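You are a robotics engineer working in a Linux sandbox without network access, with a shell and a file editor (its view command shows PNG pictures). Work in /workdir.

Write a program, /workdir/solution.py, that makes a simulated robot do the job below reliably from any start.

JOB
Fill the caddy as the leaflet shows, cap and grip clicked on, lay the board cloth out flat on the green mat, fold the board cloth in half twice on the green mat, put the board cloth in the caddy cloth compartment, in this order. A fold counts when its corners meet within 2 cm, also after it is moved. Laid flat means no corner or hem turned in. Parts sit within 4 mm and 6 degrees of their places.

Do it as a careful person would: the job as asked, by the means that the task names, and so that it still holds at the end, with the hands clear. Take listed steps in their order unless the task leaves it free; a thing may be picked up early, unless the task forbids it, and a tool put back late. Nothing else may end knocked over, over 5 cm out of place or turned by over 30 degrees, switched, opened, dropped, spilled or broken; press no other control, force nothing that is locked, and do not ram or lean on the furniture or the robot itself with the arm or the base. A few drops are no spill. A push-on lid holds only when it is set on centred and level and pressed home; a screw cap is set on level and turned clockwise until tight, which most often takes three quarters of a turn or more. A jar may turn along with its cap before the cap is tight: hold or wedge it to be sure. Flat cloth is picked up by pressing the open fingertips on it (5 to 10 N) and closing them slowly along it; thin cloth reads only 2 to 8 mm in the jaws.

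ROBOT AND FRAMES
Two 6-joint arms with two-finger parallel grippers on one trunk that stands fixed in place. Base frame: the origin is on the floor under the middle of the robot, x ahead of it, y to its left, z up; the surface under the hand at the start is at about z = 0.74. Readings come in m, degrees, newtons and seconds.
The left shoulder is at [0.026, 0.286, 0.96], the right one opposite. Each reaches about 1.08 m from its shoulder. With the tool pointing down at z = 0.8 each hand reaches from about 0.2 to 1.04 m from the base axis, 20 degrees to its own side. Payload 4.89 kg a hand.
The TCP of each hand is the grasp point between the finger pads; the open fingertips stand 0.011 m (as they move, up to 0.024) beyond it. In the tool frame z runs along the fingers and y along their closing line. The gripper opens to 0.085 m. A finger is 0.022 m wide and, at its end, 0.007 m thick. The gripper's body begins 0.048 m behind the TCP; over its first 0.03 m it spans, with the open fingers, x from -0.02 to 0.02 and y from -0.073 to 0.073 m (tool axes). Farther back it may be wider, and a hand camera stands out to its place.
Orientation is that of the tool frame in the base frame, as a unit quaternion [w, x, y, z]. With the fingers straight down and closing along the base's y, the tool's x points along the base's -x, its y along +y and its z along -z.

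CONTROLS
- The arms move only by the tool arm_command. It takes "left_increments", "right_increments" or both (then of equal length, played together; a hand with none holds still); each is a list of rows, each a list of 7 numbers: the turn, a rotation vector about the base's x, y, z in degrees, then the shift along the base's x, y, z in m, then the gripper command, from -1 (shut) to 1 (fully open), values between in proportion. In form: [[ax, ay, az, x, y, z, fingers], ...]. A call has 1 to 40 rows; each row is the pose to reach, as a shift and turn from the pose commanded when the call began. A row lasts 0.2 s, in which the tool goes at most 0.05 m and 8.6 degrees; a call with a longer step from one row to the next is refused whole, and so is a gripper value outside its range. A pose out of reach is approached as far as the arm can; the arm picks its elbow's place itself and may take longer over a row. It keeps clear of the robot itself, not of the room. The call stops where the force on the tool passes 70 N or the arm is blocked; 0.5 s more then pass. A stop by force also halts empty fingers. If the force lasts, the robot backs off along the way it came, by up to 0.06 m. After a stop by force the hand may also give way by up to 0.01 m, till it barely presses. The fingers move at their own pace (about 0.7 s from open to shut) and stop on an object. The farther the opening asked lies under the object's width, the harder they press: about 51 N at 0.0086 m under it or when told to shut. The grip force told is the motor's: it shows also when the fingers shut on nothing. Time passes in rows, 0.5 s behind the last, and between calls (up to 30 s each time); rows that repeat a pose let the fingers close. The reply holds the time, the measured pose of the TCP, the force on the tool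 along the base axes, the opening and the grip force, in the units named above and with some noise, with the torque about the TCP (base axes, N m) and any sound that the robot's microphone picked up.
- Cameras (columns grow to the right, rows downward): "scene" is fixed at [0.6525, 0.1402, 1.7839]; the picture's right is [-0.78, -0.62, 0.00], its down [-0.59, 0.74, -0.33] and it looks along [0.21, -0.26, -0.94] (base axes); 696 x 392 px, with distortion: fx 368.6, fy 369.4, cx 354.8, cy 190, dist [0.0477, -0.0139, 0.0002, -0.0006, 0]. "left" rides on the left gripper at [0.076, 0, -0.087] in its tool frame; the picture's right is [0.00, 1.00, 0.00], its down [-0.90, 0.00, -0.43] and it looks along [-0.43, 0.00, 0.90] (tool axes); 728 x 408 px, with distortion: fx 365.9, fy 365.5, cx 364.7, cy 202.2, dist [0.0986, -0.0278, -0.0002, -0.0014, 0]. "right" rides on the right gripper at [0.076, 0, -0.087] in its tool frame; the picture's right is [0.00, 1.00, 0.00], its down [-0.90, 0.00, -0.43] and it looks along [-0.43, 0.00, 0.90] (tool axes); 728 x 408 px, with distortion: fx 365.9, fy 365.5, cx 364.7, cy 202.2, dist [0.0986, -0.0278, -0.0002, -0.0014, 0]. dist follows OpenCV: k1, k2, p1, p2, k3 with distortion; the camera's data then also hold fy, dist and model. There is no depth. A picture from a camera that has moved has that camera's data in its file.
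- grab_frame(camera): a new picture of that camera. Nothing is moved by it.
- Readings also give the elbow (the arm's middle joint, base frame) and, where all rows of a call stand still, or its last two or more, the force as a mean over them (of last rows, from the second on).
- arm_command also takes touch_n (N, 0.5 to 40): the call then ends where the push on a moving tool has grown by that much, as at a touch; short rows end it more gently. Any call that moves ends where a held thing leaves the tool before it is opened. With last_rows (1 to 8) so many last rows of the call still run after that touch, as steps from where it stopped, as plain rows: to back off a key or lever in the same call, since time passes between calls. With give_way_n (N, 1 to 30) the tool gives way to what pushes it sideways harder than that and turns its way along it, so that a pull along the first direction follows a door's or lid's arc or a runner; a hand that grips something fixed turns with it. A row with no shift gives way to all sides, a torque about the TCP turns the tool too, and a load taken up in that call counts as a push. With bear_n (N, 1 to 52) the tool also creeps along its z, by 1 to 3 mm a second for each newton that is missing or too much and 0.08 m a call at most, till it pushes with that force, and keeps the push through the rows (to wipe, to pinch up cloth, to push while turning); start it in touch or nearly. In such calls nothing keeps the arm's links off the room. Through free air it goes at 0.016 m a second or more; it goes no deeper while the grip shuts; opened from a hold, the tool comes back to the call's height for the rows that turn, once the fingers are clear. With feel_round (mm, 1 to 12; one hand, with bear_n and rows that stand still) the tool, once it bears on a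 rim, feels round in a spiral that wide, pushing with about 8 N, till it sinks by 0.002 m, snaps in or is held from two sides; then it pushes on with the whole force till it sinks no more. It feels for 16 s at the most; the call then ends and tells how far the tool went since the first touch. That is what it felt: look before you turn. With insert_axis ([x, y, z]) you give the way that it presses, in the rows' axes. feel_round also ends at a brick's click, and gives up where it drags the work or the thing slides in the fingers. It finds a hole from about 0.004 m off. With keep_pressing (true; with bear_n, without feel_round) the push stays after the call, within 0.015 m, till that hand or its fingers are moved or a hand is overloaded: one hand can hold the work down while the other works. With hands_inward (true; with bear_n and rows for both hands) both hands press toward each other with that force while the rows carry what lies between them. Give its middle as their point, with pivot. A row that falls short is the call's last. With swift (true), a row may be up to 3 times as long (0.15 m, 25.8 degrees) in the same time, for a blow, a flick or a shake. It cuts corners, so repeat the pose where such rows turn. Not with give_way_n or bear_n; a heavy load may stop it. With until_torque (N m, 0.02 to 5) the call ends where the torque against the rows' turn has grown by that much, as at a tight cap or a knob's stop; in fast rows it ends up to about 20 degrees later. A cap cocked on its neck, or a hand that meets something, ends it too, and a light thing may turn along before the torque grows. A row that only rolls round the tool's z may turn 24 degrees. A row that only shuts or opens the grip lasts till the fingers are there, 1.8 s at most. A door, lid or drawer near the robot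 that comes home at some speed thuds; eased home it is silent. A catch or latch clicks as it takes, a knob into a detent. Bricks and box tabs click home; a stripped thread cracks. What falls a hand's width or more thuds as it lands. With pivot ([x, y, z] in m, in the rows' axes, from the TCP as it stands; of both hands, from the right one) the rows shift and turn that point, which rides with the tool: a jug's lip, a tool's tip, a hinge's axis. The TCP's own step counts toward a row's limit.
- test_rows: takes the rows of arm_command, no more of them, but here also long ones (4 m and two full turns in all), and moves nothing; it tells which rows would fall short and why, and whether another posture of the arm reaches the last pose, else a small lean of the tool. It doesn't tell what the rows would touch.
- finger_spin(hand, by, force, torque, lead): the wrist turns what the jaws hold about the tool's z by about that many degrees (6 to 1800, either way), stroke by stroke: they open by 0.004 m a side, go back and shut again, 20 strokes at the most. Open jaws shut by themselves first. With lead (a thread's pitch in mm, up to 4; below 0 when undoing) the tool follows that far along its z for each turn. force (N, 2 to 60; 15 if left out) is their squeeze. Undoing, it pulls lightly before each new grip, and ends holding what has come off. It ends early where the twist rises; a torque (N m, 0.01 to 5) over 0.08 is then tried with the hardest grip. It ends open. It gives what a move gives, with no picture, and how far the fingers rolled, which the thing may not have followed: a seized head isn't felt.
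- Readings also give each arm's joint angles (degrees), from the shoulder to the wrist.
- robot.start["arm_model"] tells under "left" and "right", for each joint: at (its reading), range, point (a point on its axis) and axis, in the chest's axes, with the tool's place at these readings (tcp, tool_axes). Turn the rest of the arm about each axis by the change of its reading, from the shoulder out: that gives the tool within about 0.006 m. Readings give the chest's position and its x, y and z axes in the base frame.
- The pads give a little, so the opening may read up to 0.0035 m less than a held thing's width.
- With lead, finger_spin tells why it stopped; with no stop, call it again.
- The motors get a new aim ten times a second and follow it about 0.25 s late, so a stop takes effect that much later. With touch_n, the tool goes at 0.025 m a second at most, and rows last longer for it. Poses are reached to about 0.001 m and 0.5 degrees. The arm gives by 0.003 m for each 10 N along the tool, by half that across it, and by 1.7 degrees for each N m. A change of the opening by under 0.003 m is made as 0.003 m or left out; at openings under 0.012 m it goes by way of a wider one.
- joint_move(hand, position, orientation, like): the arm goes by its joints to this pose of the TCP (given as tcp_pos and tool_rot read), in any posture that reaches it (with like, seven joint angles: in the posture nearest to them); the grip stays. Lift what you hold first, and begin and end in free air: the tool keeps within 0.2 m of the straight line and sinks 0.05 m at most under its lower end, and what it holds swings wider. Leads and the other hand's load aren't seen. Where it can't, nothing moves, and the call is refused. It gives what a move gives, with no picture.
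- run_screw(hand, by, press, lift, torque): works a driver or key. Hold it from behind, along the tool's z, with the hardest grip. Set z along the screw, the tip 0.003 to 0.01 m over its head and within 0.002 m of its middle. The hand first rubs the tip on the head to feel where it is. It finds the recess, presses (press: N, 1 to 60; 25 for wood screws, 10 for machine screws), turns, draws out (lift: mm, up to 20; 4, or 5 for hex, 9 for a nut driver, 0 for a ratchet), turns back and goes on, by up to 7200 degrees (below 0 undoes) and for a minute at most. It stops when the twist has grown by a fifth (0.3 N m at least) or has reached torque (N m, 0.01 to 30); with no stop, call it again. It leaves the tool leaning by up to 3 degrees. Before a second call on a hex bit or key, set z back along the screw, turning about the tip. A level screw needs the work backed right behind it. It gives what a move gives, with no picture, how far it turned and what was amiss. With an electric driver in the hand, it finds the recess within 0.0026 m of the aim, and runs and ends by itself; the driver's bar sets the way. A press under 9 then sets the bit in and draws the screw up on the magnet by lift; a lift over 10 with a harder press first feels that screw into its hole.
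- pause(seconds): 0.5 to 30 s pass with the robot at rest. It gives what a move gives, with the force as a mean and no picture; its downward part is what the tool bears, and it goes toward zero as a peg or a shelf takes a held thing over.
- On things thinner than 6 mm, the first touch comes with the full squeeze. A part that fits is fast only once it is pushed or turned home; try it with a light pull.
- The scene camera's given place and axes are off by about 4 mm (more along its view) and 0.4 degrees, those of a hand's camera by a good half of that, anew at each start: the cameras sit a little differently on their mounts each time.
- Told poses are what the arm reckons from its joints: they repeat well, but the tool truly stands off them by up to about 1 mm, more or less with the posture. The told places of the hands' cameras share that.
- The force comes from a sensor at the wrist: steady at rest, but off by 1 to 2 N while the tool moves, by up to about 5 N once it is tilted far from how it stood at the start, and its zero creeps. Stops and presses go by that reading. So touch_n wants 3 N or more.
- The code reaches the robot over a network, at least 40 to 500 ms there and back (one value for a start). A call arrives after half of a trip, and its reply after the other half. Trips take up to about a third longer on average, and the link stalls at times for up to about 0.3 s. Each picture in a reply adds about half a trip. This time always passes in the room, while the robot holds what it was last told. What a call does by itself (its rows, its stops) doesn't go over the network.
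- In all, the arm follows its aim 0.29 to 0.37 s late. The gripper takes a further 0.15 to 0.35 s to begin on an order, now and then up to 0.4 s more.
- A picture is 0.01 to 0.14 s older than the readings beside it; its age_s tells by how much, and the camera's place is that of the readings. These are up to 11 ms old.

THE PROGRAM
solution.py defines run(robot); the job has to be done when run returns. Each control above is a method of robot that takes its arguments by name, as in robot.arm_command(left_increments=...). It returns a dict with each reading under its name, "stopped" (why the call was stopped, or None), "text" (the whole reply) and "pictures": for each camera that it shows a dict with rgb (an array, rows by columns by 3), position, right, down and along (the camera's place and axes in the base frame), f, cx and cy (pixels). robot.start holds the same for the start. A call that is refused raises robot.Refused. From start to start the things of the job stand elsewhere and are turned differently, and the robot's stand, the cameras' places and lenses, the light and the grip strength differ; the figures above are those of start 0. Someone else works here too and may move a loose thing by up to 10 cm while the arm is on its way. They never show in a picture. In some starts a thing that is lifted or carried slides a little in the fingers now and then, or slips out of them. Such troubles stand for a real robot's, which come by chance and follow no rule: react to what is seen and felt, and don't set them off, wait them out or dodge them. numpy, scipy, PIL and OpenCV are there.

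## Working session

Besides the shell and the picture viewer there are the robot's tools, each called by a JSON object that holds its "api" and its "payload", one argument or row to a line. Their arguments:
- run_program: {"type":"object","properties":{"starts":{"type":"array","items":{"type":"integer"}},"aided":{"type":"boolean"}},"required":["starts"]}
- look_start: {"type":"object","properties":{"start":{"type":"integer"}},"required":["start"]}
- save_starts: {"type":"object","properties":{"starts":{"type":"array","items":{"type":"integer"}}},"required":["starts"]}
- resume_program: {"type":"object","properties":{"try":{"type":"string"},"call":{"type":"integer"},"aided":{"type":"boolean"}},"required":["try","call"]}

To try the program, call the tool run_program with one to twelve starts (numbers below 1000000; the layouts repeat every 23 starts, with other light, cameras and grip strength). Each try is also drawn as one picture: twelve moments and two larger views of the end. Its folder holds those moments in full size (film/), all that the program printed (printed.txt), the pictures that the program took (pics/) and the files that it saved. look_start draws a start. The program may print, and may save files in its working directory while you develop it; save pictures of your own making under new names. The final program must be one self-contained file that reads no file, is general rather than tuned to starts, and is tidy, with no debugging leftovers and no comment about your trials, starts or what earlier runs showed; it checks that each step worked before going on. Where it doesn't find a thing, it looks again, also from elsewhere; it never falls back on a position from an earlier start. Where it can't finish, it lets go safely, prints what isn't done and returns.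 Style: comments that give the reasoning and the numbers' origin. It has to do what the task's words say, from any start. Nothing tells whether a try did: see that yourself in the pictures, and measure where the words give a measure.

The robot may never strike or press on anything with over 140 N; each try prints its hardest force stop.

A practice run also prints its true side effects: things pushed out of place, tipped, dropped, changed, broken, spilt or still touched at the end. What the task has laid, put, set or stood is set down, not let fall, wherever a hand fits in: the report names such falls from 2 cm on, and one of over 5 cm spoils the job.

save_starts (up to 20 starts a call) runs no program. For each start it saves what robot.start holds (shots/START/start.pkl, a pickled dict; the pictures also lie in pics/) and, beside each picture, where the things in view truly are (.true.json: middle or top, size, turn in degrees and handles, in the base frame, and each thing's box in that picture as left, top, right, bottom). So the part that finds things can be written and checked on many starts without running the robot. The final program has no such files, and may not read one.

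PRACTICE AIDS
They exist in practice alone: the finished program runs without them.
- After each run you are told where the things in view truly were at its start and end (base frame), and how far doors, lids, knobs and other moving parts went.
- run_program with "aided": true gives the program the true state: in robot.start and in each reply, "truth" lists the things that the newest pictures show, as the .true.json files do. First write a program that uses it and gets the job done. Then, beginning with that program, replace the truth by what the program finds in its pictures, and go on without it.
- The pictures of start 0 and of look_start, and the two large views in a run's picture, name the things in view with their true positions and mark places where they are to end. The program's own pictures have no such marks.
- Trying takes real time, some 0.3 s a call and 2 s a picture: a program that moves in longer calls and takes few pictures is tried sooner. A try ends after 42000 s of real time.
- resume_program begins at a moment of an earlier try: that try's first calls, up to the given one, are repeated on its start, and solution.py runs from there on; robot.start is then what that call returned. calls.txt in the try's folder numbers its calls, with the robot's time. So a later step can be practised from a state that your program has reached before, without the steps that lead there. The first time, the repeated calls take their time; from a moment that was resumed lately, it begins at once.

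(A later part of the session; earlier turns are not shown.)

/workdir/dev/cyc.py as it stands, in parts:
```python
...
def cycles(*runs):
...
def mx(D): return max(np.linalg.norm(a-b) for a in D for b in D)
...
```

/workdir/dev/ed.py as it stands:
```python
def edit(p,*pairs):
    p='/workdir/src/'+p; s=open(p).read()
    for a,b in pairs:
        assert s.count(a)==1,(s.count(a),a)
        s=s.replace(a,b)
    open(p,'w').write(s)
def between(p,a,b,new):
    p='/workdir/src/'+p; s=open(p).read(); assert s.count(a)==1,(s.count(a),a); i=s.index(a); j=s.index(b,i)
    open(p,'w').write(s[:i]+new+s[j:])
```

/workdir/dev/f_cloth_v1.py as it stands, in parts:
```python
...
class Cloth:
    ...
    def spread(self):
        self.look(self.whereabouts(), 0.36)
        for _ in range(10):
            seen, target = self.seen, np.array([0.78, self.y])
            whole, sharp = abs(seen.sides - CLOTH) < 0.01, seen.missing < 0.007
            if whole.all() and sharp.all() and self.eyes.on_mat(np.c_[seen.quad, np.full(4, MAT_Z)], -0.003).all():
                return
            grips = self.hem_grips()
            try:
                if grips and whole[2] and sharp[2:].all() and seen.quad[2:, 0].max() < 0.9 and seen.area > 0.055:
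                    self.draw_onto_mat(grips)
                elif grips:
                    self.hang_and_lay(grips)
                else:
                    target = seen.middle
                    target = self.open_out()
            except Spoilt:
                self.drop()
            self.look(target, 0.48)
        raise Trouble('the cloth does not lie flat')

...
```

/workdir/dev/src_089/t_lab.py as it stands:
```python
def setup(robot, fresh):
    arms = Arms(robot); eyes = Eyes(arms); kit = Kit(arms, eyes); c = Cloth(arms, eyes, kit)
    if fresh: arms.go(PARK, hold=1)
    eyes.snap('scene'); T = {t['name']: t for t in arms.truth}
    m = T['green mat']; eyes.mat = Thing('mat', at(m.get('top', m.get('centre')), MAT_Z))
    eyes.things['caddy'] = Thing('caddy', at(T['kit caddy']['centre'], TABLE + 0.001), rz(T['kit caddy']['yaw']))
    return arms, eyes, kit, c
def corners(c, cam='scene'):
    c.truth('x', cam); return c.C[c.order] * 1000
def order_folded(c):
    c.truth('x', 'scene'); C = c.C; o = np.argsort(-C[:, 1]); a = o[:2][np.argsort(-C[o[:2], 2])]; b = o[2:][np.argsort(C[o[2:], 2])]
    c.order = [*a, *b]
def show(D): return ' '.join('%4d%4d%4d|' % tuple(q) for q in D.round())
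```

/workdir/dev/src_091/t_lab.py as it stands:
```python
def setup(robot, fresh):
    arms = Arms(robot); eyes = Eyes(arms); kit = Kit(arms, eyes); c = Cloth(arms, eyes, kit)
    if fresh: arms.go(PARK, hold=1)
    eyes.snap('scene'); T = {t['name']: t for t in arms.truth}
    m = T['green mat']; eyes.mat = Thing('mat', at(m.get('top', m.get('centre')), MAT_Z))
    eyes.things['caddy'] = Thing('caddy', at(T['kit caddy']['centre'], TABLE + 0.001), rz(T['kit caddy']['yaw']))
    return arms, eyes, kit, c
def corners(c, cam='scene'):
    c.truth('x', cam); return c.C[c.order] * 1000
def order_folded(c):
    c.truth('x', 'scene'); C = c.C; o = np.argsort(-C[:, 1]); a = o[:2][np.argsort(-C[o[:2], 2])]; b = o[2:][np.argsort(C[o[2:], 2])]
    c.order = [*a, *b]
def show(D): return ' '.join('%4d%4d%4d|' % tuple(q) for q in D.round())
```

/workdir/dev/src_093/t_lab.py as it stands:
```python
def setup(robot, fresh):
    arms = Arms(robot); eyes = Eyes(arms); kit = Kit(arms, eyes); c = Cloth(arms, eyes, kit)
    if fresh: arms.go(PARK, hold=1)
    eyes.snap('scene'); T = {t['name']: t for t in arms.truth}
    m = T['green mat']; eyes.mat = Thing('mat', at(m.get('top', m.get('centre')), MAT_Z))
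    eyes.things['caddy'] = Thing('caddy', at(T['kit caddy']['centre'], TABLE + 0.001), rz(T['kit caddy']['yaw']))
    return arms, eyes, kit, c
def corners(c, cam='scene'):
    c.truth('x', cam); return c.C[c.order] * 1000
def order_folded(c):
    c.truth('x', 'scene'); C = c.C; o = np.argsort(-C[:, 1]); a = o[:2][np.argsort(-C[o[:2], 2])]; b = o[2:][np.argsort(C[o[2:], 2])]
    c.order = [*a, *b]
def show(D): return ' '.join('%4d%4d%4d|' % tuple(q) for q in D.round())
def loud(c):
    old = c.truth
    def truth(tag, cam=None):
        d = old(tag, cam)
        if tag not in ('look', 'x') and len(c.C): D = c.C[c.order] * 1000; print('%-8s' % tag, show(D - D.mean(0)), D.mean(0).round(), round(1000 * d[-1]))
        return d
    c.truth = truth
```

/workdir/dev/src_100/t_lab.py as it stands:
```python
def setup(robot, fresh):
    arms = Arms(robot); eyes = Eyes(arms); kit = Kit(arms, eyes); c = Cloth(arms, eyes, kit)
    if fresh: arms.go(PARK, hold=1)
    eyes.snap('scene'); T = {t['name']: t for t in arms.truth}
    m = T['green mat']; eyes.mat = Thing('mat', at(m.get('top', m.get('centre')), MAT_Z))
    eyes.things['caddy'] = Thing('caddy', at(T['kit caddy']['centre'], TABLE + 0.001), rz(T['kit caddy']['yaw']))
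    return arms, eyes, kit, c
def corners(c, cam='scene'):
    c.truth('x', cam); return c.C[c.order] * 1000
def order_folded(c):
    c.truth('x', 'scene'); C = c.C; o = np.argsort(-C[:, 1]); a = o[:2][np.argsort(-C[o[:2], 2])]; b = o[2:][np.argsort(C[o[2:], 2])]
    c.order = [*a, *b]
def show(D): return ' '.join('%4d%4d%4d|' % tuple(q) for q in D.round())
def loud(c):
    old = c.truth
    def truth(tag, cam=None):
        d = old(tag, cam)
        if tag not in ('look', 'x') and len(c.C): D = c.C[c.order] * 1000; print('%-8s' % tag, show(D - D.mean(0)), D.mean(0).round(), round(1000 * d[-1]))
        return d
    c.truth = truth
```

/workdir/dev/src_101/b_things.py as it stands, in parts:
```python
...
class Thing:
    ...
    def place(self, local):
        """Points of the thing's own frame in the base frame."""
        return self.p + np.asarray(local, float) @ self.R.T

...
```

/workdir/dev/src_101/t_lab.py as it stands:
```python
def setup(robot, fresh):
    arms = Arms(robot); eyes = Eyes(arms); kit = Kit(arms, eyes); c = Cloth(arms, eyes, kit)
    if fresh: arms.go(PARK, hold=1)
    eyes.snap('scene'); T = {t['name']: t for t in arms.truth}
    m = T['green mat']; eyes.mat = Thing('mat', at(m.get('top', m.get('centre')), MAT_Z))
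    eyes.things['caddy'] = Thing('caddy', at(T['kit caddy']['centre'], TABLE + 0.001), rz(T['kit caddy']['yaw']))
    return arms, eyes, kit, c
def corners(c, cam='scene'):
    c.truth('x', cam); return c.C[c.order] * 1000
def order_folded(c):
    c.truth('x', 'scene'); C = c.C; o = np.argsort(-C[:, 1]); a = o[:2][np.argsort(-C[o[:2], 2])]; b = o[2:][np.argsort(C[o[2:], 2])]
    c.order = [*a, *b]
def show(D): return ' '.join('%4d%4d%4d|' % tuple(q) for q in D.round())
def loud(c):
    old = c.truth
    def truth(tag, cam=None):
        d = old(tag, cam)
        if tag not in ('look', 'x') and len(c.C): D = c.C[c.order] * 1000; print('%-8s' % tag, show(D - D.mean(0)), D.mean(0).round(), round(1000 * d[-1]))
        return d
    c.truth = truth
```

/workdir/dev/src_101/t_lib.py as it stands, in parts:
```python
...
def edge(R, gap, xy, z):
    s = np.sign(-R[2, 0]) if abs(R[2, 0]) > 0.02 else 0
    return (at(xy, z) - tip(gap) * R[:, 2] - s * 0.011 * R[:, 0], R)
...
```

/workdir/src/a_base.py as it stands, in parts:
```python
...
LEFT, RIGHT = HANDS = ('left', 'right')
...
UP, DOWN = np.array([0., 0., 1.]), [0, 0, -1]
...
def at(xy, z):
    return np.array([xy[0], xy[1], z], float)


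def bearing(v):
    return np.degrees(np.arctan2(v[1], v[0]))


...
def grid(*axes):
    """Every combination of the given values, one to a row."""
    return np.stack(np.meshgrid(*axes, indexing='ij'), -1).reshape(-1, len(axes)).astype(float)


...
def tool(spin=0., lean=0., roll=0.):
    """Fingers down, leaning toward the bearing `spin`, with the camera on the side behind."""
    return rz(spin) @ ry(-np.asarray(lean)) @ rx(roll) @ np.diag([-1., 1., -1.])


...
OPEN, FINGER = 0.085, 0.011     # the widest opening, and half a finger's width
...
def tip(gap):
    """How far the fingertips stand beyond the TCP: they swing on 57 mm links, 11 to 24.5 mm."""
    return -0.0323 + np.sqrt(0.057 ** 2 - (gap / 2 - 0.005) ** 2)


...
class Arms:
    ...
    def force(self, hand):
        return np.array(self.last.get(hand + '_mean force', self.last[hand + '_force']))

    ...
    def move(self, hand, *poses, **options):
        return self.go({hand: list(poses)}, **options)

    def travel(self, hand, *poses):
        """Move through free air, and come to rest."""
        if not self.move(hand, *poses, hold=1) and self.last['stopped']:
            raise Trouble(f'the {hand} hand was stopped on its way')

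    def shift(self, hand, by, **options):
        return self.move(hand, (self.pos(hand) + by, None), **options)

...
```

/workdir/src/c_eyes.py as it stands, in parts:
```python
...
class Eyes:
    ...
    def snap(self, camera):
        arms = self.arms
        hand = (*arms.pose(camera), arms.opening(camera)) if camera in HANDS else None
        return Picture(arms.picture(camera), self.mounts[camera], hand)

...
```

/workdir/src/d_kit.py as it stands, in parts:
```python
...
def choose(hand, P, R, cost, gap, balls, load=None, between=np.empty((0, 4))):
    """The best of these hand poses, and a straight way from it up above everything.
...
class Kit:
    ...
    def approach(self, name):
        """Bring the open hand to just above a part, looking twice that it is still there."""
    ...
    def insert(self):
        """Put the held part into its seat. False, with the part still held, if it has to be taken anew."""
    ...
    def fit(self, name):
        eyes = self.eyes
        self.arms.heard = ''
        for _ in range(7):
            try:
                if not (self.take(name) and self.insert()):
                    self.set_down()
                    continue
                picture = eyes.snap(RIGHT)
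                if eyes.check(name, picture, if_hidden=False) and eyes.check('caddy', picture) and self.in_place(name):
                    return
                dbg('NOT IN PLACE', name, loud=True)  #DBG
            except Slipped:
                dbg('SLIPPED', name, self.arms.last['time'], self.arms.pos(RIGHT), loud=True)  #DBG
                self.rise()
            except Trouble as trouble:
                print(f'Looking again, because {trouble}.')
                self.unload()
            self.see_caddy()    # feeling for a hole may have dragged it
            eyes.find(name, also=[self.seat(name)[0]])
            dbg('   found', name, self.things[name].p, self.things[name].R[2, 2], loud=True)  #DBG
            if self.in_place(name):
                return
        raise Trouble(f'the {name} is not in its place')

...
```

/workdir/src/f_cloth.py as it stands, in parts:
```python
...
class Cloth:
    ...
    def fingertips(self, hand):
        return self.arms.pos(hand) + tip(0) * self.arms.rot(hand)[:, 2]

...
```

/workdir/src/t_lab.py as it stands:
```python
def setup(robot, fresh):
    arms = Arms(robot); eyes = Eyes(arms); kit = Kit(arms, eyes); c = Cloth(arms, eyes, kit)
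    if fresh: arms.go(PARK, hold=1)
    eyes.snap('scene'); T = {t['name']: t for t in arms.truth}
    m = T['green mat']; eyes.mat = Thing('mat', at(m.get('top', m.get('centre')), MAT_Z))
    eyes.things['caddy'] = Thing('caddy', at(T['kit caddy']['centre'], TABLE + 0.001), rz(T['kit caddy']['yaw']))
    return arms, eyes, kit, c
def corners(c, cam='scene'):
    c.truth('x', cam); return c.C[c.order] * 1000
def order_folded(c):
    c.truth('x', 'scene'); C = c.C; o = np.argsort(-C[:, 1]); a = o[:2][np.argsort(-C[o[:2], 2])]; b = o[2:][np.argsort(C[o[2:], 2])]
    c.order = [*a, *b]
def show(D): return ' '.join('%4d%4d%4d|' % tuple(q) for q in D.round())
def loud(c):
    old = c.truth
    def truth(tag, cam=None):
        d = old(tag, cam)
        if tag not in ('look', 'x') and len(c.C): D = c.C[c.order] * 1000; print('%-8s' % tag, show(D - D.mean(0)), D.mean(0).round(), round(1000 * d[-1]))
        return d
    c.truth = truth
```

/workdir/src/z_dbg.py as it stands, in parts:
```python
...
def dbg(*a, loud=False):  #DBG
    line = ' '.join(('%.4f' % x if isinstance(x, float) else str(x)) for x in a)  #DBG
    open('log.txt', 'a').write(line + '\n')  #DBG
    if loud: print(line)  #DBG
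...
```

{"api": "resume_program", "payload": {
  "try": "101_start149",
  "call": 133,
  "aided": true
}}

```text
start 149: the program crashed; ended at 591 s after 213 calls; force stops 0; side effects: none; picture: runs/103_start149/film.png
truly, at the start (base frame, m): kit caddy middle [0.781, -0.127, 0.76], turned 167.0 degrees; kit pen middle [0.945, -0.428, 0.812], turned -90.0 degrees; kit pen middle [0.945, -0.336, 0.812], turned -90.0 degrees; kit pen middle [0.945, -0.474, 0.812], turned -90.0 degrees; kit pen middle [0.945, -0.382, 0.812], turned -90.0 degrees; cleaner bottle middle [0.87, -0.523, 0.798], turned -34.0 degrees; eraser pad middle [0.756, -0.466, 0.751], turned 89.0 degrees; spray cap middle [0.966, -0.162, 0.755], turned -58.0 degrees; eraser grip middle [1.066, -0.376, 0.751], turned -135.0 degrees; board cloth middle [0.834, 0.303, 0.76], its own corners [[0.743, 0.262, 0.743], [0.836, 0.3, 0.741], [0.885, 0.395, 0.749], [0.846, 0.228, 0.743]], 23% lying open; green mat top [0.835, 0.108, 0.742], turned -90.0 degrees; caddy cloth compartment top [0.793, -0.076, 0.746], turned 167.0 degrees
truly, at the end (base frame, m): kit caddy middle [0.781, -0.126, 0.76], turned 167.0 degrees; kit pen middle [0.945, -0.428, 0.812], turned -90.0 degrees; kit pen middle [0.945, -0.336, 0.812], turned -90.0 degrees; kit pen middle [0.945, -0.474, 0.812], turned -90.0 degrees; kit pen middle [0.945, -0.382, 0.812], turned -90.0 degrees; cleaner bottle middle [0.686, -0.212, 0.804], turned -9.0 degrees; eraser pad middle [0.797, -0.213, 0.783], turned 167.0 degrees; spray cap middle [0.876, -0.27, 0.753], turned -178.0 degrees; eraser grip middle [0.797, -0.213, 0.798], turned 168.0 degrees; board cloth middle [0.834, 0.303, 0.76], its own corners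 [[0.743, 0.262, 0.743], [0.836, 0.3, 0.741], [0.885, 0.395, 0.749], [0.846, 0.228, 0.743]], 23% lying open; green mat top [0.835, 0.108, 0.742], turned -90.0 degrees; caddy cloth compartment top [0.793, -0.076, 0.746], turned 167.0 degrees; leaflet middle [1.163, -0.07, 0.873], turned -89.0 degrees
DRAW OUT [ 0.9982  0.0606 -0.    ] 0.0005 (np.int64(8), array([0.    , 0.    , 0.1305]), np.float64(0.004511062160134315))
Looking again, because there was no room to take the cap.
   found cap [ 0.8738 -0.2564  0.7526] 0.0001
DRAW OUT [ 0.9978  0.0659 -0.    ] 0.0005 (np.int64(8), array([0.    , 0.    , 0.1299]), np.float64(0.005153084278106689))
Looking again, because there was no room to take the cap.
   found cap [ 0.8733 -0.2563  0.752 ] -0.0006
DRAW OUT [ 0.9985  0.0547 -0.    ] 0.0005 (np.int64(8), array([0.    , 0.    , 0.1305]), np.float64(0.004444073989987373))
Looking again, because there was no room to take the cap.
   found cap [ 0.8732 -0.2559  0.7526] -0.0013
DRAW OUT [ 0.9986  0.0534 -0.    ] 0.0005 (np.int64(8), array([0.    , 0.    , 0.1299]), np.float64(0.004234742477536201))
Looking again, because there was no room to take the cap.
   found cap [ 0.873  -0.2555  0.7526] -0.0015
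DRAW OUT [ 0.9985  0.0548 -0.    ] 0.0005 (np.int64(8), array([0.    , 0.    , 0.1299]), np.float64(0.004028311103582382))
Looking again, because there was no room to take the cap.
   found cap [ 0.8733 -0.2552  0.7521] -0.0005
DRAW OUT [ 0.9989  0.0461 -0.    ] 0.0005 (np.int64(8), array([0.    , 0.    , 0.1304]), np.float64(0.0046080612689256666))
Looking again, because there was no room to take the cap.
   found cap [ 0.8732 -0.2548  0.7526] -0.0003
DRAW OUT [ 0.9987  0.0511 -0.    ] 0.0005 (np.int64(8), array([0.    , 0.    , 0.1299]), np.float64(0.004182810068130493))
Looking again, because there was no room to take the cap.
   found cap [ 0.8757 -0.2543  0.7525] -0.0028
Traceback (most recent call last):
  File "solution.py", line 2416, in run
    kit.fit('cap'); print('ok', arms.last['time'])
    ~~~~~~~^^^^^^^
  File "solution.py", line 1474, in fit
    raise Trouble(f'the {name} is not in its place')
<run_path>.Trouble: the cap is not in its place
```

```bash
cd /workdir; cp src/t_k.py src/t_k0.py; cat > src/t_k.py <<'E'
def run(robot):
    arms, eyes, kit, c = setup(robot, False)
    def T(tag):
        eyes.snap(RIGHT); t = [t for t in arms.truth if t['name'] == 'spray cap']
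        print(tag, t[0]['centre'] if t else None, c.fingertips(RIGHT), arms.force(RIGHT))
    R = tool(3); p = np.array([0.8747, -0.2715, 0.765]) + tip(0) * UP
    kit.travel((p + 0.14 * UP, R), 0)
    arms.move(RIGHT, (p + 0.015 * UP, R), step=0.03)
    arms.move(RIGHT, (p - 0.006 * UP, R), touch_n=3); T('touch')
    for k in range(4):
        arms.shift(RIGHT, np.array([0.003, 0, 0]), step=0.003, hold=3, bear_n=4, insert_axis=DOWN); T(k)
    arms.shift(RIGHT, 0.006 * UP, step=0.002, hold=2); T('up')
    arms.shift(RIGHT, 0.02 * UP, hold=10); T('up')
E
dev/b.sh t_lab.py t_k.py
```

```text
2418 ../solution.py
```

{"api": "resume_program", "payload": {
  "try": "101_start149",
  "call": 133,
  "aided": true
}}

```text
start 149: the program ran to its end; ended at 248 s after 17 calls; force stops 0; side effects: none; picture: runs/104_start149/film.png
truly, at the start (base frame, m): kit caddy middle [0.781, -0.127, 0.76], turned 167.0 degrees; kit pen middle [0.945, -0.428, 0.812], turned -90.0 degrees; kit pen middle [0.945, -0.336, 0.812], turned -90.0 degrees; kit pen middle [0.945, -0.474, 0.812], turned -90.0 degrees; kit pen middle [0.945, -0.382, 0.812], turned -90.0 degrees; cleaner bottle middle [0.87, -0.523, 0.798], turned -34.0 degrees; eraser pad middle [0.756, -0.466, 0.751], turned 89.0 degrees; spray cap middle [0.966, -0.162, 0.755], turned -58.0 degrees; eraser grip middle [1.066, -0.376, 0.751], turned -135.0 degrees; board cloth middle [0.834, 0.303, 0.76], its own corners [[0.743, 0.262, 0.743], [0.836, 0.3, 0.741], [0.885, 0.395, 0.749], [0.846, 0.228, 0.743]], 23% lying open; green mat top [0.835, 0.108, 0.742], turned -90.0 degrees; caddy cloth compartment top [0.793, -0.076, 0.746], turned 167.0 degrees
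truly, at the end (base frame, m): kit caddy middle [0.781, -0.126, 0.76], turned 167.0 degrees; kit pen middle [0.945, -0.428, 0.812], turned -90.0 degrees; kit pen middle [0.945, -0.336, 0.812], turned -90.0 degrees; kit pen middle [0.945, -0.382, 0.812], turned -90.0 degrees; cleaner bottle middle [0.686, -0.212, 0.804], turned -9.0 degrees; eraser pad middle [0.797, -0.213, 0.783], turned 167.0 degrees; spray cap middle [0.881, -0.272, 0.753], turned -177.0 degrees; eraser grip middle [0.797, -0.213, 0.798], turned 168.0 degrees; board cloth middle [0.834, 0.303, 0.76], its own corners [[0.743, 0.262, 0.743], [0.836, 0.3, 0.741], [0.885, 0.395, 0.749], [0.846, 0.228, 0.743]], 23% lying open; green mat top [0.835, 0.108, 0.742], turned -90.0 degrees; caddy cloth compartment top [0.793, -0.076, 0.746], turned 167.0 degrees; leaflet middle [1.163, -0.07, 0.873], turned -89.0 degrees
touch [0.874, -0.272, 0.752] [ 0.875  -0.2715  0.7639] [0.1 0.2 1.9]
0 [0.876, -0.272, 0.752] [ 0.8774 -0.2713  0.7642] [-0.32 -0.47  4.4 ]
1 [0.877, -0.272, 0.752] [ 0.8811 -0.2712  0.7647] [ 0.14 -0.54  3.57]
2 [0.879, -0.272, 0.752] [ 0.8845 -0.271   0.7643] [ 0.8  -0.19  4.21]
3 [0.881, -0.272, 0.752] [ 0.8871 -0.2709  0.7637] [0.58 1.27 3.57]
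up [0.881, -0.272, 0.753] [ 0.8869 -0.2712  0.7676] [ 0.35 -0.03 -0.2 ]
up [0.881, -0.272, 0.753] [ 0.8871 -0.2714  0.7876] [ 0.55  0.17 -0.6 ]
```

```bash
cd /workdir; cat > /tmp/e.py <<'E'
import sys; sys.path.insert(0,'/workdir/dev')
from ed import *
between('d_kit.py', "        ahead = max(FINGER + 0.002", "    def approach(self, name):", '''        ahead = max(FINGER + 0.002 - part.shape.width / 2, -0.005)
        R = np.array([tool(bearing(away) + flip, 0, roll) for flip, roll in grid([0, 180], range(-40, 41, 5))])
        P = at(part.middle + ahead * away, part.place(part.shape.outline)[:, 2].max()) - tip(0) * R[:, :, 2]
        found = choose(RIGHT, P, R, 100 * R[:, 2, 2], 0, balls)
        if not found or found[2] < 0:
            return
        p, R, way, gained = P[found[0]] - ahead * away, R[found[0]], found[1], 0
        dbg('DRAW OUT', away, ahead, found, loud=True)  #DBG
        self.travel((p + ahead * away + way, R), 0)
        while gained < 0.011:
            # What rolls goes half as far as the fingers, and would spring back from under their rounded edge.
            start = max(ahead, gained - 0.005)
            roll = gained + 0.0065 - start
            arms.move(RIGHT, (p + start * away + 0.012 * UP, R), step=0.03, hold=1)
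            arms.move(RIGHT, (p + start * away - 0.006 * UP, R), touch_n=3)
            arms.shift(RIGHT, 2 * roll * away, step=0.002, hold=3, bear_n=4, insert_axis=DOWN)
            arms.shift(RIGHT, 0.012 * UP, step=0.003)
            gained += roll
        arms.shift(RIGHT, way, step=0.03)

''')
E
python3 /tmp/e.py; dev/b.sh t_lab.py t_k0.py
```

```text
2424 ../solution.py
```

{"api": "resume_program", "payload": {
  "try": "101_start149",
  "call": 133,
  "aided": true
}}

```text
start 149: the program ran to its end; ended at 506 s after 151 calls; force stops 0; side effects: none; picture: runs/105_start149/film.png
truly, at the start (base frame, m): kit caddy middle [0.781, -0.127, 0.76], turned 167.0 degrees; kit pen middle [0.945, -0.428, 0.812], turned -90.0 degrees; kit pen middle [0.945, -0.336, 0.812], turned -90.0 degrees; kit pen middle [0.945, -0.474, 0.812], turned -90.0 degrees; kit pen middle [0.945, -0.382, 0.812], turned -90.0 degrees; cleaner bottle middle [0.87, -0.523, 0.798], turned -34.0 degrees; eraser pad middle [0.756, -0.466, 0.751], turned 89.0 degrees; spray cap middle [0.966, -0.162, 0.755], turned -58.0 degrees; eraser grip middle [1.066, -0.376, 0.751], turned -135.0 degrees; board cloth middle [0.834, 0.303, 0.76], its own corners [[0.743, 0.262, 0.743], [0.836, 0.3, 0.741], [0.885, 0.395, 0.749], [0.846, 0.228, 0.743]], 23% lying open; green mat top [0.835, 0.108, 0.742], turned -90.0 degrees; caddy cloth compartment top [0.793, -0.076, 0.746], turned 167.0 degrees
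truly, at the end (base frame, m): kit caddy middle [0.782, -0.126, 0.76], turned 167.0 degrees; kit pen middle [0.945, -0.428, 0.812], turned -90.0 degrees; kit pen middle [0.945, -0.336, 0.812], turned -90.0 degrees; kit pen middle [0.945, -0.474, 0.812], turned -90.0 degrees; kit pen middle [0.945, -0.382, 0.812], turned -90.0 degrees; cleaner bottle middle [0.687, -0.212, 0.804], turned -5.0 degrees; eraser pad middle [0.797, -0.213, 0.783], turned 167.0 degrees; spray cap middle [0.687, -0.213, 0.852], turned -24.0 degrees; eraser grip middle [0.797, -0.213, 0.798], turned 167.0 degrees; board cloth middle [0.834, 0.303, 0.76], its own corners [[0.743, 0.262, 0.743], [0.836, 0.3, 0.741], [0.885, 0.395, 0.749], [0.846, 0.228, 0.743]], 23% lying open; green mat top [0.835, 0.108, 0.742], turned -90.0 degrees; caddy cloth compartment top [0.793, -0.076, 0.746], turned 167.0 degrees
DRAW OUT [ 0.998   0.0632 -0.    ] 0.0005 (np.int64(8), array([0.    , 0.    , 0.1305]), np.float64(0.0044518598467111585))
Looking again, because there was no room to take the cap.
   found cap [ 0.8945 -0.2547  0.7526] -0.0015
DRAW OUT [ 0.9986  0.0528 -0.    ] 0.0005 (np.int64(8), array([0.    , 0.    , 0.1299]), np.float64(0.0225163531601429))
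Looking again, because there was no room to take the cap.
   found cap [ 0.9089 -0.2536  0.7525] -0.0013
MOVED cap True
ok 506.0
```

```bash
cd /workdir; sed -i 's/        for _ in range(7):\n            try:/X/' src/d_kit.py; python3 - <<'E'
import sys; sys.path.insert(0,'/workdir/dev')
from ed import *
edit('d_kit.py',("for _ in range(7):","for _ in range(10):"))
E
cat dev/seq.py; cat dev/cyc.py; sed -n '/def pull_to_edge/,/def take_spine/p' dev/src_093/f_cloth.py
```

```text
import sys,glob,re
for d in sorted(glob.glob('/workdir/runs/%s_start*'%sys.argv[1])):
    s=''
    for l in open(d+'/log.txt'):
        m=re.match(r'TRUE look (\d+) .* open ([\d.]+)',l)
        if m: s+='%d '%round(100*float(m[2]))
        for k,v in (('HANG','H'),('DRAW','D'),('SHAKE','S'),('OPEN OUT','O'),('spoilt','!'),('FLAT','\n   FLAT'),('IRON','I')):
            if l.startswith(k): s+=v+(l.split()[1]+' ' if k=='FLAT' else 'e' if k=='HANG' and float(l.split()[1])>0.29 else '')
    print(d[-7:],s)
import sys,glob,re,ast,numpy as np
np.set_printoptions(linewidth=200,suppress=True)
def cycles(*runs):
    out=[]
    for run in runs:
      for d in sorted(glob.glob('/workdir/runs/%s_start*'%run)):
        try: L=open(d+'/log.txt').read().split('\n')
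        except FileNotFoundError: continue
        last=None; c=None; pic=None
        for l in L:
            if l.startswith('  pic'): pic=l.split()[1]
            m=re.match(r'TRUE (\w+) (\d+) (\[\[.*\]\]) open',l)
            if m:
                C=np.array(ast.literal_eval(m[3])); tag=m[1]
                if tag=='look': last=C
                elif c is not None and not c.get('end'):
                    c[tag]=C[c['order']]*1000; c.setdefault('all',[]).append((tag,c[tag])); c['t1']=int(m[2]); c['pic_'+tag]=pic
            if l.startswith('FLAT') and last is not None:
                q=last-last.mean(0); f=lambda sx,sy:int(np.argmax(q[:,0]*sx+q[:,1]*sy))
                o=[f(1,1),f(-1,1),f(-1,-1),f(1,-1)]
                c=dict(id=d.split('/')[-1].replace('_start','_'),dir=d,t=int(l.split()[1]),order=o,flat=last[o]*1000,strips=[],P={},notes=[]); out.append(c)
            if c is None or c.get('end'): continue
            if l.startswith('  strip'): c['strips'].append(round(1000*float(l.split()[-1])))
            if l.startswith('PICK'): c['P'][l.split()[1]]=l.split()[2].rstrip('0') if '.' in l else l.split()[2]
            if l.startswith(('  scooped','  faces')): c['g_'+l.split()[0]]=[round(1000*float(x),1) for x in re.findall(r'[\d.]+',l.split(']')[0])]
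            if l.startswith(('  ridge','  regrip')): c.setdefault('g_ridge',[]).append(round(1000*float(l.split()[1]),1))
            if l.startswith('LOST'): c['notes'].append('LOST')
            m=re.match(r'(FOLD2|STOWED|edge) \d+ est (\d+) \[(.*?)\] \[(.*?)\]',l)
            if m: c['est_'+m[1]]=(int(m[2]),list(map(int,m[3].split())),list(map(int,m[4].split()))); c.setdefault('ests',{})[len(c['all'])-1]=c['est_'+m[1]]
            if l.startswith(('SPOILT','ACCEPTED')): c['end']=l.split()[0]
    return out
def mx(D): return max(np.linalg.norm(a-b) for a in D for b in D)
def rel(D): return ' '.join('%4d%4d%4d |'%tuple(q) for q in (D-D.mean(0)).round())
if __name__=='__main__':
    for c in cycles(*sys.argv[1:]):
        f=c.get('fold1'); 
        print(c['id'],c['t'],'f1',None if f is None else round(max(np.linalg.norm(f[0]-f[1]),np.linalg.norm(f[2]-f[3]))),c['strips'],
          *['%s %d%s'%(k[0]+k[-1],round(mx(c[k])),'(%d)'%c['est_'+k][0] if 'est_'+k in c else '') for k in ('FOLD2','scooped','edge','STOWED') if k in c],*c['notes'],c.get('end','')[:3])
    def pull_to_edge(self):
        """Pull the folded cloth by its spine until that stands out over the table's edge.

        One finger of each hand holds the stack down, while the other sweeps the spine up against it.
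        That catches the layers unevenly: it is good for pulling, but lifted so they would shift.
        """
        arms, quad = self.arms, self.seen.quad
        spin = bearing(quad[NEAR_LEFT] - quad[NEAR_RIGHT]) - 90
        inside, tilt = pick('inside', 0.018, 0.022), pick('tilt', 2, 7)
        pair, gap, ahead = Pair.abreast(0.118, 90, 8), inside + 0.01, at(heading(spin), 0)
        middle, swing = at(quad[:2].mean(0) - [0, 0.004], MAT_Z) + (inside - gap / 2) * ahead, rz(spin) @ ry(-tilt)
        arms.go(Pair.abreast(0.22, 90, 15).poses(*middle[:2], 0.93))
        self.touch({hand: (middle + swing @ place, swing @ R) for hand, (place, R) in pair.hands.items()}, gap, over=0.02)
        shares = np.minimum(np.arange(1, 10) / 7, 1)
        arms.send({hand: [(arms.pos(hand) + (gap / 2 + 0.004) * share * ahead, arms.rot(hand)) for share in shares] for hand in HANDS},
                  {hand: gap * (1 - shares) for hand in HANDS}, bear_n=4, insert_axis=DOWN)
        dbg('  scooped', [arms.opening(h) for h in HANDS], loud=LAB); self.truth('scooped', LEFT)  #DBG
        x, y, z = np.mean([self.fingertips(hand) for hand in HANDS], 0)
        self.carry(pair.ways([(x, y, z + 0.004, tilt, spin), (TABLE_EDGE - 0.011, y, z + 0.002, tilt)]), step=0.012, hold=1)
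        self.truth('pulled', LEFT)  #DBG
        shares = np.minimum(np.arange(1, 8) / 5, 1)
        arms.send({hand: [(arms.pos(hand) - [0.003 * share, 0, 0], arms.rot(hand)) for share in shares] for hand in HANDS},
                  {hand: BITE * shares for hand in HANDS})
        arms.go({hand: (arms.pos(hand) + 0.12 * UP, None) for hand in HANDS})
        self.look([0.62, y], 0.3, TABLE + 0.003)
        dbg('EDGE', np.round(self.truth('edge') or [], 3)[-1:], self.seen.quad[:2].round(3).tolist())  #DBG

    def take_spine(self, pair, y, clamp=35):
```

```bash
cd /workdir; python3 dev/seq.py 101 | cut -c1-150 | head -130
```

```text
tart131 26 O61 H78 H77 77 D100 I100 H79 79 D100 I100 H78 78 D100 I100 H79 79 D100 I100 
   FLAT935 52 27 27 28 30 29 29 29 S34 He52 52 H!52 H75 H72 72 H76 76 D100 I100 
   FLAT1585 52 26 27 27 27 27 27 
tart136 21 O44 H56 H72 H78 78 H78 78 D99 I99 
   FLAT775 51 27 26 26 27 27 28 28 S21 S37 S33 S32 S34 S43 H46 He45 45 H50 He42 42 H42 
tart147 30 O76 H!76 76 H!77 77 H70 70 H75 75 D100 
   FLAT724 51 28 27 27 27 27 27 27 S24 S30 S39 H65 H77 77 D99 
   FLAT1296 50 26 26 24 27 27 27 S46 
tart148 27 O62 H71 71 H77 77 H79 79 D100 I100 
   FLAT708 51 27 27 S32 He48 48 H41 H44 H48 48 H!48 48 H78 78 H77 77 D100 H77 77 S41 H58 H80 H77 77 H77 77 
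tart149 
tart150 
tart151 19 O55 H83 H!83 H72 72 D100 
   FLAT524 51 26 26 26 26 27 26 26 S24 S39 H48 S37 S38 H!40 H!32 S28 S36 S35 S33 S!27 27 S49 H58 H61 H79 H75 75 D98 
tart155 19 O38 S43 H56 H78 78 D100 I100 
   FLAT687 51 27 27 27 26 25 25 25 S24 S27 S29 S39 H36 He41 41 H61 H80 H76 76 D99 I99 
   FLAT1518 52 26 28 28 28 28 28 
tart157 22 O61 H!64 64 H79 H77 77 H77 77 D100 
   FLAT703 51 27 28 28 28 28 28 28 S36 He47 H66 H78 78 D100 
   FLAT1207 52 26 26 26 26 27 27 S25 S25 S24 
tart158 21 O61 H76 76 D100 
   FLAT471 52 27 28 28 30 30 32 32 32 S43 H78 H74 74 H78 78 D99 I100 
   FLAT989 51 27 27 27 26 26 S23 S30 S38 H60 H76 76 D99 I99 
   FLAT1552 51 26 26 26 27 27 
tart163 23 O57 H70 H!70 H76 76 D100 
   FLAT538 51 27 27 27 27 29 29 S32 S30 S21 S27 S36 S42 H!42 H!43 H57 H76 76 H77 77 H77 77 D100 I100 H79 79 D98 I98 
   FLAT1555 50 27 27 
tart164 26 O63 H78 H76 76 D100 
   FLAT456 52 50 H77 77 D100 
   FLAT612 52 27 27 28 28 28 29 29 29 S41 H77 H66 66 H78 78 D100 I100 
   FLAT1105 52 27 26 27 27 27 27 27 27 S!28 S22 S35 S41 
```

```bash
cd /workdir; cat > /tmp/p.py <<'E'
import sys; sys.path.insert(0,'/workdir/dev')
from cyc import *
for c in cycles(*sys.argv[1:]):
    A=c.get('all',[])
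    ks=[i for i,(t,_) in enumerate(A) if t=='scooped']
    if not ks: continue
    k=ks[0]; nxt=[a for t,a in A[k+1:] if t=='edge']
    f=lambda D:' '.join('%3d'%v for v in (D[:,0]-A[k-1][1][:,0]).round())
    g=lambda D:' '.join('%3d'%v for v in (D[:,0]-D[:,0].max()).round())
    print(c['id'],c['t'],c['P'].get('inside',''),c['P'].get('tilt',''),'n',len(ks),c.get('g_scooped'),'| before',g(A[k-1][1]),'| scoop moved',f(A[k][1]),'| edge',g(nxt[0]) if nxt else '', '|', round(mx(A[k-1][1])), round(mx(nxt[0])) if nxt else '', round(mx(c['STOWED'])) if 'STOWED' in c else '')
E
python3 /tmp/p.py 093 100 101
```

```text
093_108 753 0.018 7 n 1 [4.1, 0.0] | before -24   0  -1  -5 | scoop moved   1   2   2   0 | edge  | 26  
093_108 1152 0.018 2 n 1 [2.0, 2.0] | before -10   0  -1  -6 | scoop moved   0   1   2   2 | edge  | 17  
093_109 575 0.018 7 n 1 [2.1, 2.9] | before -10  -2   0  -5 | scoop moved   0   0   0  -1 | edge  -7  -1   0  -9 | 11 10 37
093_109 1132 0.018 2 n 1 [0.0, 3.6] | before -10  -5   0  -7 | scoop moved   0   1   1  -1 | edge  | 12  
093_111 602 0.022 7 n 1 [6.0, 4.4] | before -17  -1   0 -18 | scoop moved   0   1   1   3 | edge -16   0  -1 -18 | 19 20 29
093_111 1197 0.018 7 n 1 [2.0, 2.7] | before -12  -3   0 -10 | scoop moved   1   3   4   1 | edge -14  -4   0 -19 | 20 22 27
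093_112 826 0.018 7 n 1 [2.3, 3.7] | before -17   0  -1  -4 | scoop moved   1   5   5   2 | edge -16   0  -1 -16 | 17 21 82
093_113 540 0.018 7 n 1 [8.5, 2.5] | before -11  -2   0  -7 | scoop moved   0   1   0   1 | edge -10  -2   0  -8 | 11 10 18
093_114 654 0.022 7 n 1 [6.0, 3.2] | before  -8  -2   0  -6 | scoop moved   0   2   2   0 | edge  -5  -2   0  -8 | 9 8 37
093_114 1353 0.018 2 n 1 [0.0, 3.2] | before  -8   0  -1  -6 | scoop moved   0   0   2   0 | edge  | 20  
093_117 728 0.018 7 n 1 [4.3, 3.2] | before  -6   0  -9  -4 | scoop moved   0   1   3   3 | edge  -2   0  -9  -3 | 18 18 19
093_117 1495 0.018 7 n 1 [2.3, 3.2] | before -21   0  -6  -6 | scoop moved   5   4   7   4 | edge -16  -1   0  -2 | 25 24 34
093_118 492 0.018 2 n 1 [2.0, 3.5] | before  -9   0   0  -6 | scoop moved   0   3   4   2 | edge -11   0  -2 -13 | 9 14 18
093_118 1116 0.018 2 n 1 [0.0, 3.5] | before -10  -3   0  -6 | scoop moved   0   0   0  -3 | edge  | 11  
093_126 537 0.022 2 n 1 [3.2, 4.8] | before  -9   0  -2  -7 | scoop moved   0   3   3   2 | edge -10   0  -1 -13 | 17 16 18
093_126 1369 0.022 7 n 1 [4.3, 3.2] | before  -8   0 -19  -3 | scoop moved   0   4   8   8 | edge -11   0 -20 -15 | 31 33 48
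093_128 936 0.022 7 n 1 [2.9, 2.9] | before -32   0  -3  -6 | scoop moved   0   2   2   0 | edge -30   0  -2 -15 | 35 31 78
100_134 716   n 2 [1.9, 3.2] | before  -9  -2   0 -10 | scoop moved   0   3   4   1 | edge -11  -1   0 -15 | 10 16 
100_134 1596   n 4 [5.1, 0.0] | before  -9  -1   0  -5 | scoop moved   1   2   3  -2 | edge  | 18  
100_135 545   n 2 [1.9, 3.2] | before  -7  -1   0  -3 | scoop moved   3   9   8   8 | edge  -1   0 -19 -35 | 10 35 
100_135 1215   n 1 [6.7, 4.3] | before  -8   0   0  -4 | scoop moved   0   2   0   2 | edge  -5   0   0  -7 | 22 26 
100_137 910   n 4 [2.0, 0.0] | before -10   0  -2  -6 | scoop moved   0   2   3  -6 | edge  | 10  
100_137 1382   n 1 [6.0, 4.0] | before  -9  -3   0  -8 | scoop moved   0   1   0  -1 | edge  -4  -2   0  -9 | 11 10 
100_140 523   n 1 [3.8, 3.2] | before  -7  -1   0  -6 | scoop moved   0   5   5 -19 | edge -10   0  -1 -30 | 11 33 
100_140 1041   n 1 [5.1, 4.8] | before -10   0  -1  -5 | scoop moved   0   1  -1 -15 | edge  -7   0  -2 -29 | 23 45 
100_141 475   n 1 [6.4, 3.1] | before  -9  -3   0  -3 | scoop moved   0   2   2   2 | edge  -2   0   0  -2 | 11 5 
100_141 943   n 1 [2.8, 1.1] | before -10  -3   0  -7 | scoop moved   0   7   6 -11 | edge  -6  -2   0 -15 | 12 15 
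100_143 517   n 1 [4.4, 4.8] | before  -8  -2   0  -4 | scoop moved   0   0   0  -9 | edge  -6   0   0 -28 | 10 31 19
100_143 1248   n 4 [2.0, 3.6] | before -25  -1   0  -3 | scoop moved   0   2   2  -1 | edge -12  -1   0 -13 | 30 17 26
100_144 672   n 1 [4.5, 2.0] | before -23  -3   0   0 | scoop moved  -2  -1   3   2 | edge  -3  -2   0  -3 | 50 9 
100_144 1310   n 1 [4.5, 2.5] | before  -7  -2   0  -3 | scoop moved   0   2   0   1 | edge   0   0  -2  -1 | 8 5 
100_145 483   n 4 [2.2, 2.2] | before -10  -2   0  -2 | scoop moved   1   4   5   3 | edge  | 23  
100_145 1188   n 1 [2.2, 5.9] | before -23   0   0  -8 | scoop moved   1   2   2  -2 | edge -21   0  -1 -15 | 32 25 
101_131 935   n 4 [4.1, 0.0] | before  -6   0  -1  -6 | scoop moved   0  -1   0  -4 | edge  | 14  
101_131 1585   n 1 [2.4, 4.1] | before -14  -2   0  -5 | scoop moved   0   1   2   1 | edge -14  -1   0 -11 | 14 17 20
101_136 775   n 1 [2.1, 3.1] | before  -8  -3   0  -7 | scoop moved   0   0   0 -18 | edge  -7  -2   0 -29 | 13 29 20
101_147 724   n 1 [3.6, 4.4] | before  -8  -4   0  -5 | scoop moved   0   1   0  -5 | edge  -6  -1   0 -15 | 13 19 20
101_147 1296   n 4 [2.0, 0.4] | before  -8   0  -1  -4 | scoop moved   0   0  -1  -2 | edge  | 8  
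101_151 524   n 1 [3.6, 4.3] | before -10  -4   0  -6 | scoop moved   0   0  -1 -21 | edge  -8  -3   0 -34 | 12 36 23
101_155 687   n 1 [3.1, 2.3] | before -10  -2   0  -9 | scoop moved   0   3   2   3 | edge -12   0  -2 -17 | 13 19 10
101_155 1518   n 2 [2.9, 1.3] | before -10   0   0  -6 | scoop moved   0   1   0 -12 | edge -16   0  -3 -52 | 13 60 
101_157 703   n 1 [1.7, 3.7] | before  -8   0  -2  -7 | scoop moved   1   6   7  -8 | edge   0   0  -2 -32 | 10 39 
101_157 1207   n 1 [2.0, 4.1] | before -16  -2   0  -2 | scoop moved   0   0   0  -2 | edge -11  -1   0 -13 | 19 20 18
101_158 471   n 4 [2.3, 1.2] | before  -9  -1   0  -7 | scoop moved   0   1   1  -2 | edge  | 10  
101_158 989   n 1 [2.9, 3.2] | before -19   0   0 -13 | scoop moved   0   1   2   1 | edge -14   0   0 -15 | 21 20 18
101_158 1552   n 1 [3.2, 4.9] | before  -9   0  -5  -8 | scoop moved   0   3   3   9 | edge  -3   0  -5  -5 | 26 27 17
101_163 538   n 1 [2.9, 2.0] | before -11  -2   0  -6 | scoop moved   1   1   1  -1 | edge -11  -1   0 -15 | 15 17 20
101_164 612   n 2 [1.9, 3.4] | before  -8  -1   0  -6 | scoop moved   0   5   8   8 | edge -11   0   0 -29 | 13 43 
101_164 1105   n 2 [2.7, 5.3] | before  -9  -2   0  -5 | scoop moved   0   0   0  -5 | edge  -1  -1   0 -17 | 12 23 17
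```

```bash
cd /workdir; ls dev | tr '\n' ' '; ls runs | sed 's/_start.*//' | uniq -c | awk '{printf "%s:%s ",$2,$1}'; echo; for r in 060 065 070 075 080 085 089; do f=$(ls -d runs/${r}_* | head -1)/solution.py; echo "== $r"; grep -A3 -E "def (stow|take_spine|pull_to_edge|scoop|grip_spine|lift_stack|take_stack|to_edge|drag)" $f | grep -E 'def |"""' | cut -c1-190; done
```

```text
a.png b.png b.sh back.py build.sh c1.py cases.py chk.py chk_heap.py cl.py core.py cp.py curl.py curl2.py curl3.py cv.py cy2.py cyc.py e1.py e10.py e11.py e12.py e13.py e14.py e15.py e16.py e17.py e18.py e19.py e2.py e20.py e21.py e22.py e23.py e3.py e4.py e5.py e6.py e7.py e8.py e9.py ed.py est.py ev.py f_cloth_v1.py g1.py g2.py k1.py k2.py k3.py k4.py k5.py k6.py k7.py lay.py layers.py lf.py lib0.py m1.py m2.py mont.py off.py pad.py pics.py pin.py r1.py rect.py rows.py seq.py sheet.py sheet0.png sheet1.png sheet2.png sheet3.png showc.py sol065.py src_076 src_077 src_079 src_080 src_085 src_089 src_091 src_093 src_100 src_101 stacks.py sub.py t_carry_corner.py tile.py tm.py v.py v1.py v10.py v11.py v12.py v2.py v3.py v4.py v5.py v6.py v7.py v8.py v9.py w1.py w2.py w3.py w4.py x.py x2.py 002:1 004:1 005:1 006:4 007:12 008:9 009:5 010:4 011:3 012:1 013:1 014:1 015:1 016:1 017:1 018:1 019:1 020:1 021:1 022:1 023:1 024:1 025:1 026:1 027:1 028:1 029:1 030:1 031:1 032:1 033:1 034:1 035:1 036:1 037:1 038:1 039:1 040:1 041:3 042:11 043:4 044:12 045:1 046:1 047:1 048:1 049:1 050:1 051:1 052:1 053:1 054:1 055:1 056:1 057:1 058:1 059:1 060:1 061:1 062:1 063:1 064:1 065:1 066:1 067:1 068:2 069:6 070:6 071:1 072:8 073:8 074:6 075:1 076:6 077:12 078:12 079:10 080:12 081:1 082:1 083:1 084:1 085:12 086:12 087:1 088:1 089:1 090:1 091:12 092:1 093:12 094:1 095:1 096:1 097:1 098:1 099:1 100:12 101:12 102:1 103:1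 104:1 105:1 
== 060
def drag(arms, pts, Rs, by, force, gap=0., step=0.008):
== 065
def drag(arms, pts, Rs, by, force, gap=0., step=0.008):
== 070
    def drag(self, moves):
        """Press on the cloth with the shut fingertips, and draw it along: for each hand from where to where."""
    def pull_to_edge(self):
        """Pull the folded cloth by the corner where both creases meet: all layers come along there."""
    def stow(self):
        """Take the overhanging spine by its faces with both hands, and lay the cloth into the compartment."""
== 075
    def pull_to_edge(self):
        """Pull the folded cloth by the corner where both creases meet: all layers come along there."""
    def stow(self):
        """Take the overhanging spine by its faces with both hands, and lay the cloth into the compartment."""
== 080
    def pull_to_edge(self):
        """Pull the folded cloth by its spine until that stands out over the table's edge."""
    def stow(self):
        """Take the overhanging spine by its faces with both hands, and lay the cloth into the compartment."""
== 085
    def pull_to_edge(self):
        """Pull the folded cloth by its spine until that stands out over the table's edge."""
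    def stow(self):
        """Take the overhanging spine by its faces with both hands, and lay the cloth into the compartment."""
== 089
    def pull_to_edge(self):
        """Pull the folded cloth by its spine until that stands out over the table's edge."""
    def stow(self):
        """Take the overhanging spine by its faces with both hands, and lay the cloth into the compartment."""
```

```bash
cd /workdir; for r in 075 080; do f=$(ls -d runs/${r}_* | head -1)/solution.py; echo "== $r"; sed -n '/def pull_to_edge/,/def stow/p' $f | grep -v DBG | cut -c1-190; done; for r in 081 082 083 084 087 088 090 092; do echo "== $r"; sed -n '/^def run/,$p' runs/${r}_*/solution.py | head -24 | cut -c1-160 | grep -E "tool\(|pinch|def |Pair"; done; grep -n "pic v.*left" runs/101_start151/log.txt | sed -n 1,2p; grep -B1 "TRUE scooped" runs/101_start{151,131,136,155}/log.txt | grep pic
```

```text
== 075
    def pull_to_edge(self):
        """Pull the folded cloth by the corner where both creases meet: all layers come along there."""
        arms, quad = self.arms, self.seen.quad
        along = unit(quad[NEAR_LEFT] - quad[NEAR_RIGHT])
        out = np.array([along[1], -along[0]])
        R = rz(bearing(out)) @ ry(-5) @ tool(90)
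        # The far finger stands 0.028 inside the spine, and stays there while the near one scoops it up.
        self.touch({RIGHT: (quad[NEAR_RIGHT] + 0.018 * along + 0.008 * out, R)}, 0.04, over=0.02)
        shares = np.minimum(np.arange(1, 10) / 7, 1)
        arms.send({RIGHT: [(arms.pos(RIGHT) + at(0.022 * share * out, 0), R) for share in shares]},
                  {RIGHT: 0.04 * (1 - shares)}, bear_n=8, insert_axis=DOWN)
        p, by = arms.pos(RIGHT), TABLE_EDGE - 0.035 - quad[NEAR_RIGHT, 0]
        self.carry({RIGHT: [(p + 0.004 * UP, R), (p + [by, 0.8 * by, 0.002], R)]}, step=0.012, hold=1)
        shares = np.minimum(np.arange(1, 8) / 5, 1)
        arms.send({RIGHT: [(arms.pos(RIGHT) - at(0.015 * share * out, 0), R) for share in shares]}, {RIGHT: 0.04 * shares})
        arms.shift(RIGHT, 0.1 * UP)
        self.look(self.seen.middle + [by, 0.8 * by], 0.3, RIGHT, z=TABLE + 0.003)

    def stow(self):
== 080
    def pull_to_edge(self):
        """Pull the folded cloth by its spine until that stands out over the table's edge."""
        arms, quad = self.arms, self.seen.quad
        along = unit(quad[NEAR_LEFT] - quad[NEAR_RIGHT])
        out = np.array([along[1], -along[0]])
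        mode, tilt, inside = pick('mode', 'one', 'wide', 'mid'), 3, pick('inside', 0.026, 0.031)
        pair = {'one': Pair({RIGHT: (np.zeros(3), tool(90))}), 'wide': Pair.abreast(0.118, 90, 8), 'mid': Pair.abreast(0.095, 90, 11)}[mode]
        swing, gap = rz(bearing(out)) @ ry(-tilt), inside + 0.01
        middle = quad[:2].mean(0) + (inside - gap / 2) * out + (0.007 if mode == 'mid' else -0.004) * along
        spots = {hand: (middle + (swing @ place)[:2], swing @ R) for hand, (place, R) in pair.hands.items()}
        if mode == 'one':
            self.park(LEFT)
        else:
            arms.go(Pair.abreast(0.22, 90, 15).poses(*middle, 0.93))
        self.touch(spots, gap, over=0.02)
        shares = np.minimum(np.arange(1, 10) / 7, 1)
        arms.send({hand: [(arms.pos(hand) + at(gap / 2 * share * out, 0), R) for share in shares] for hand, (_, R) in spots.items()},
                  {hand: gap * (1 - shares) for hand in spots}, bear_n=8, insert_axis=DOWN)
        pair = Pair({hand: (place, ry(-tilt) @ R) for hand, (place, R) in pair.hands.items()})
        x, y, z = np.mean([self.fingertips(hand) for hand in spots], 0)
        self.carry(pair.ways([(x, y, z + 0.004, 0, bearing(out)), (TABLE_EDGE - 0.011, y, z + 0.002)]), step=0.012, hold=1)
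        shares, drift = np.minimum(np.arange(1, 8) / 5, 1), pick('drift', -0.015, 0.012)
        arms.send({hand: [(arms.pos(hand) + [drift * share, 0, -0.004 * (drift > 0)], arms.rot(hand)) for share in shares] for hand in spots},
                  {hand: BITE * shares for hand in spots})
        arms.go({hand: (arms.pos(hand) + 0.12 * UP, None) for hand in spots})
        self.look([0.62, y], 0.3, TABLE + 0.003)

    def stow(self):
== 081
def run(robot):
    def z(tag):
        def peek():
            Rp = tool(bearing(out) + SIDE[hand] * 60, 40)
== 082
def run(robot):
    def z(tag):
        def peek():
            Rp = tool(bearing(out) + SIDE[hand] * 60, 40)
== 083
def run(robot):
    def z(tag):
        def peek():
            Rp = tool(SIDE[hand] * 35, 45)
== 084
def run(robot):
    def z(tag):
    pair = Pair.abreast(0.118, 90, 11)
== 087
def run(robot):
        R = tool(0, lean)
== 088
def run(robot):
        D0 = corners(c); R = tool(-spin, lean)
        D0 = corners(c); R = tool(0, lean)
== 090
def run(robot):
    def truth(tag, cam=None):
== 092
def run(robot):
    def state(tag, cam='scene'):
    def drag(inside, by, force, lean=20, step=0.006):
        R = tool(spin, lean); xy = quad[:2].mean(0) + (inside + FINGER * heading(lean)[0]) * heading(spin)
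1:  pic v001_left 4.1000
224:  pic v053_left 305.3000
runs/101_start151/log.txt-  pic v083_left 677.7000
runs/101_start131/log.txt-  pic v109_left 1108.5000
runs/101_start131/log.txt-  pic v111_left 1138.0000
runs/101_start131/log.txt-  pic v113_left 1168.8000
runs/101_start131/log.txt-  pic v115_left 1198.1000
runs/101_start131/log.txt-  pic v152_left 1748.2000
runs/101_start136/log.txt-  pic v105_left 939.0000
runs/101_start155/log.txt-  pic v090_left 854.1000
runs/101_start155/log.txt-  pic v146_left 1673.1000
runs/101_start155/log.txt-  pic v148_left 1706.7000
```

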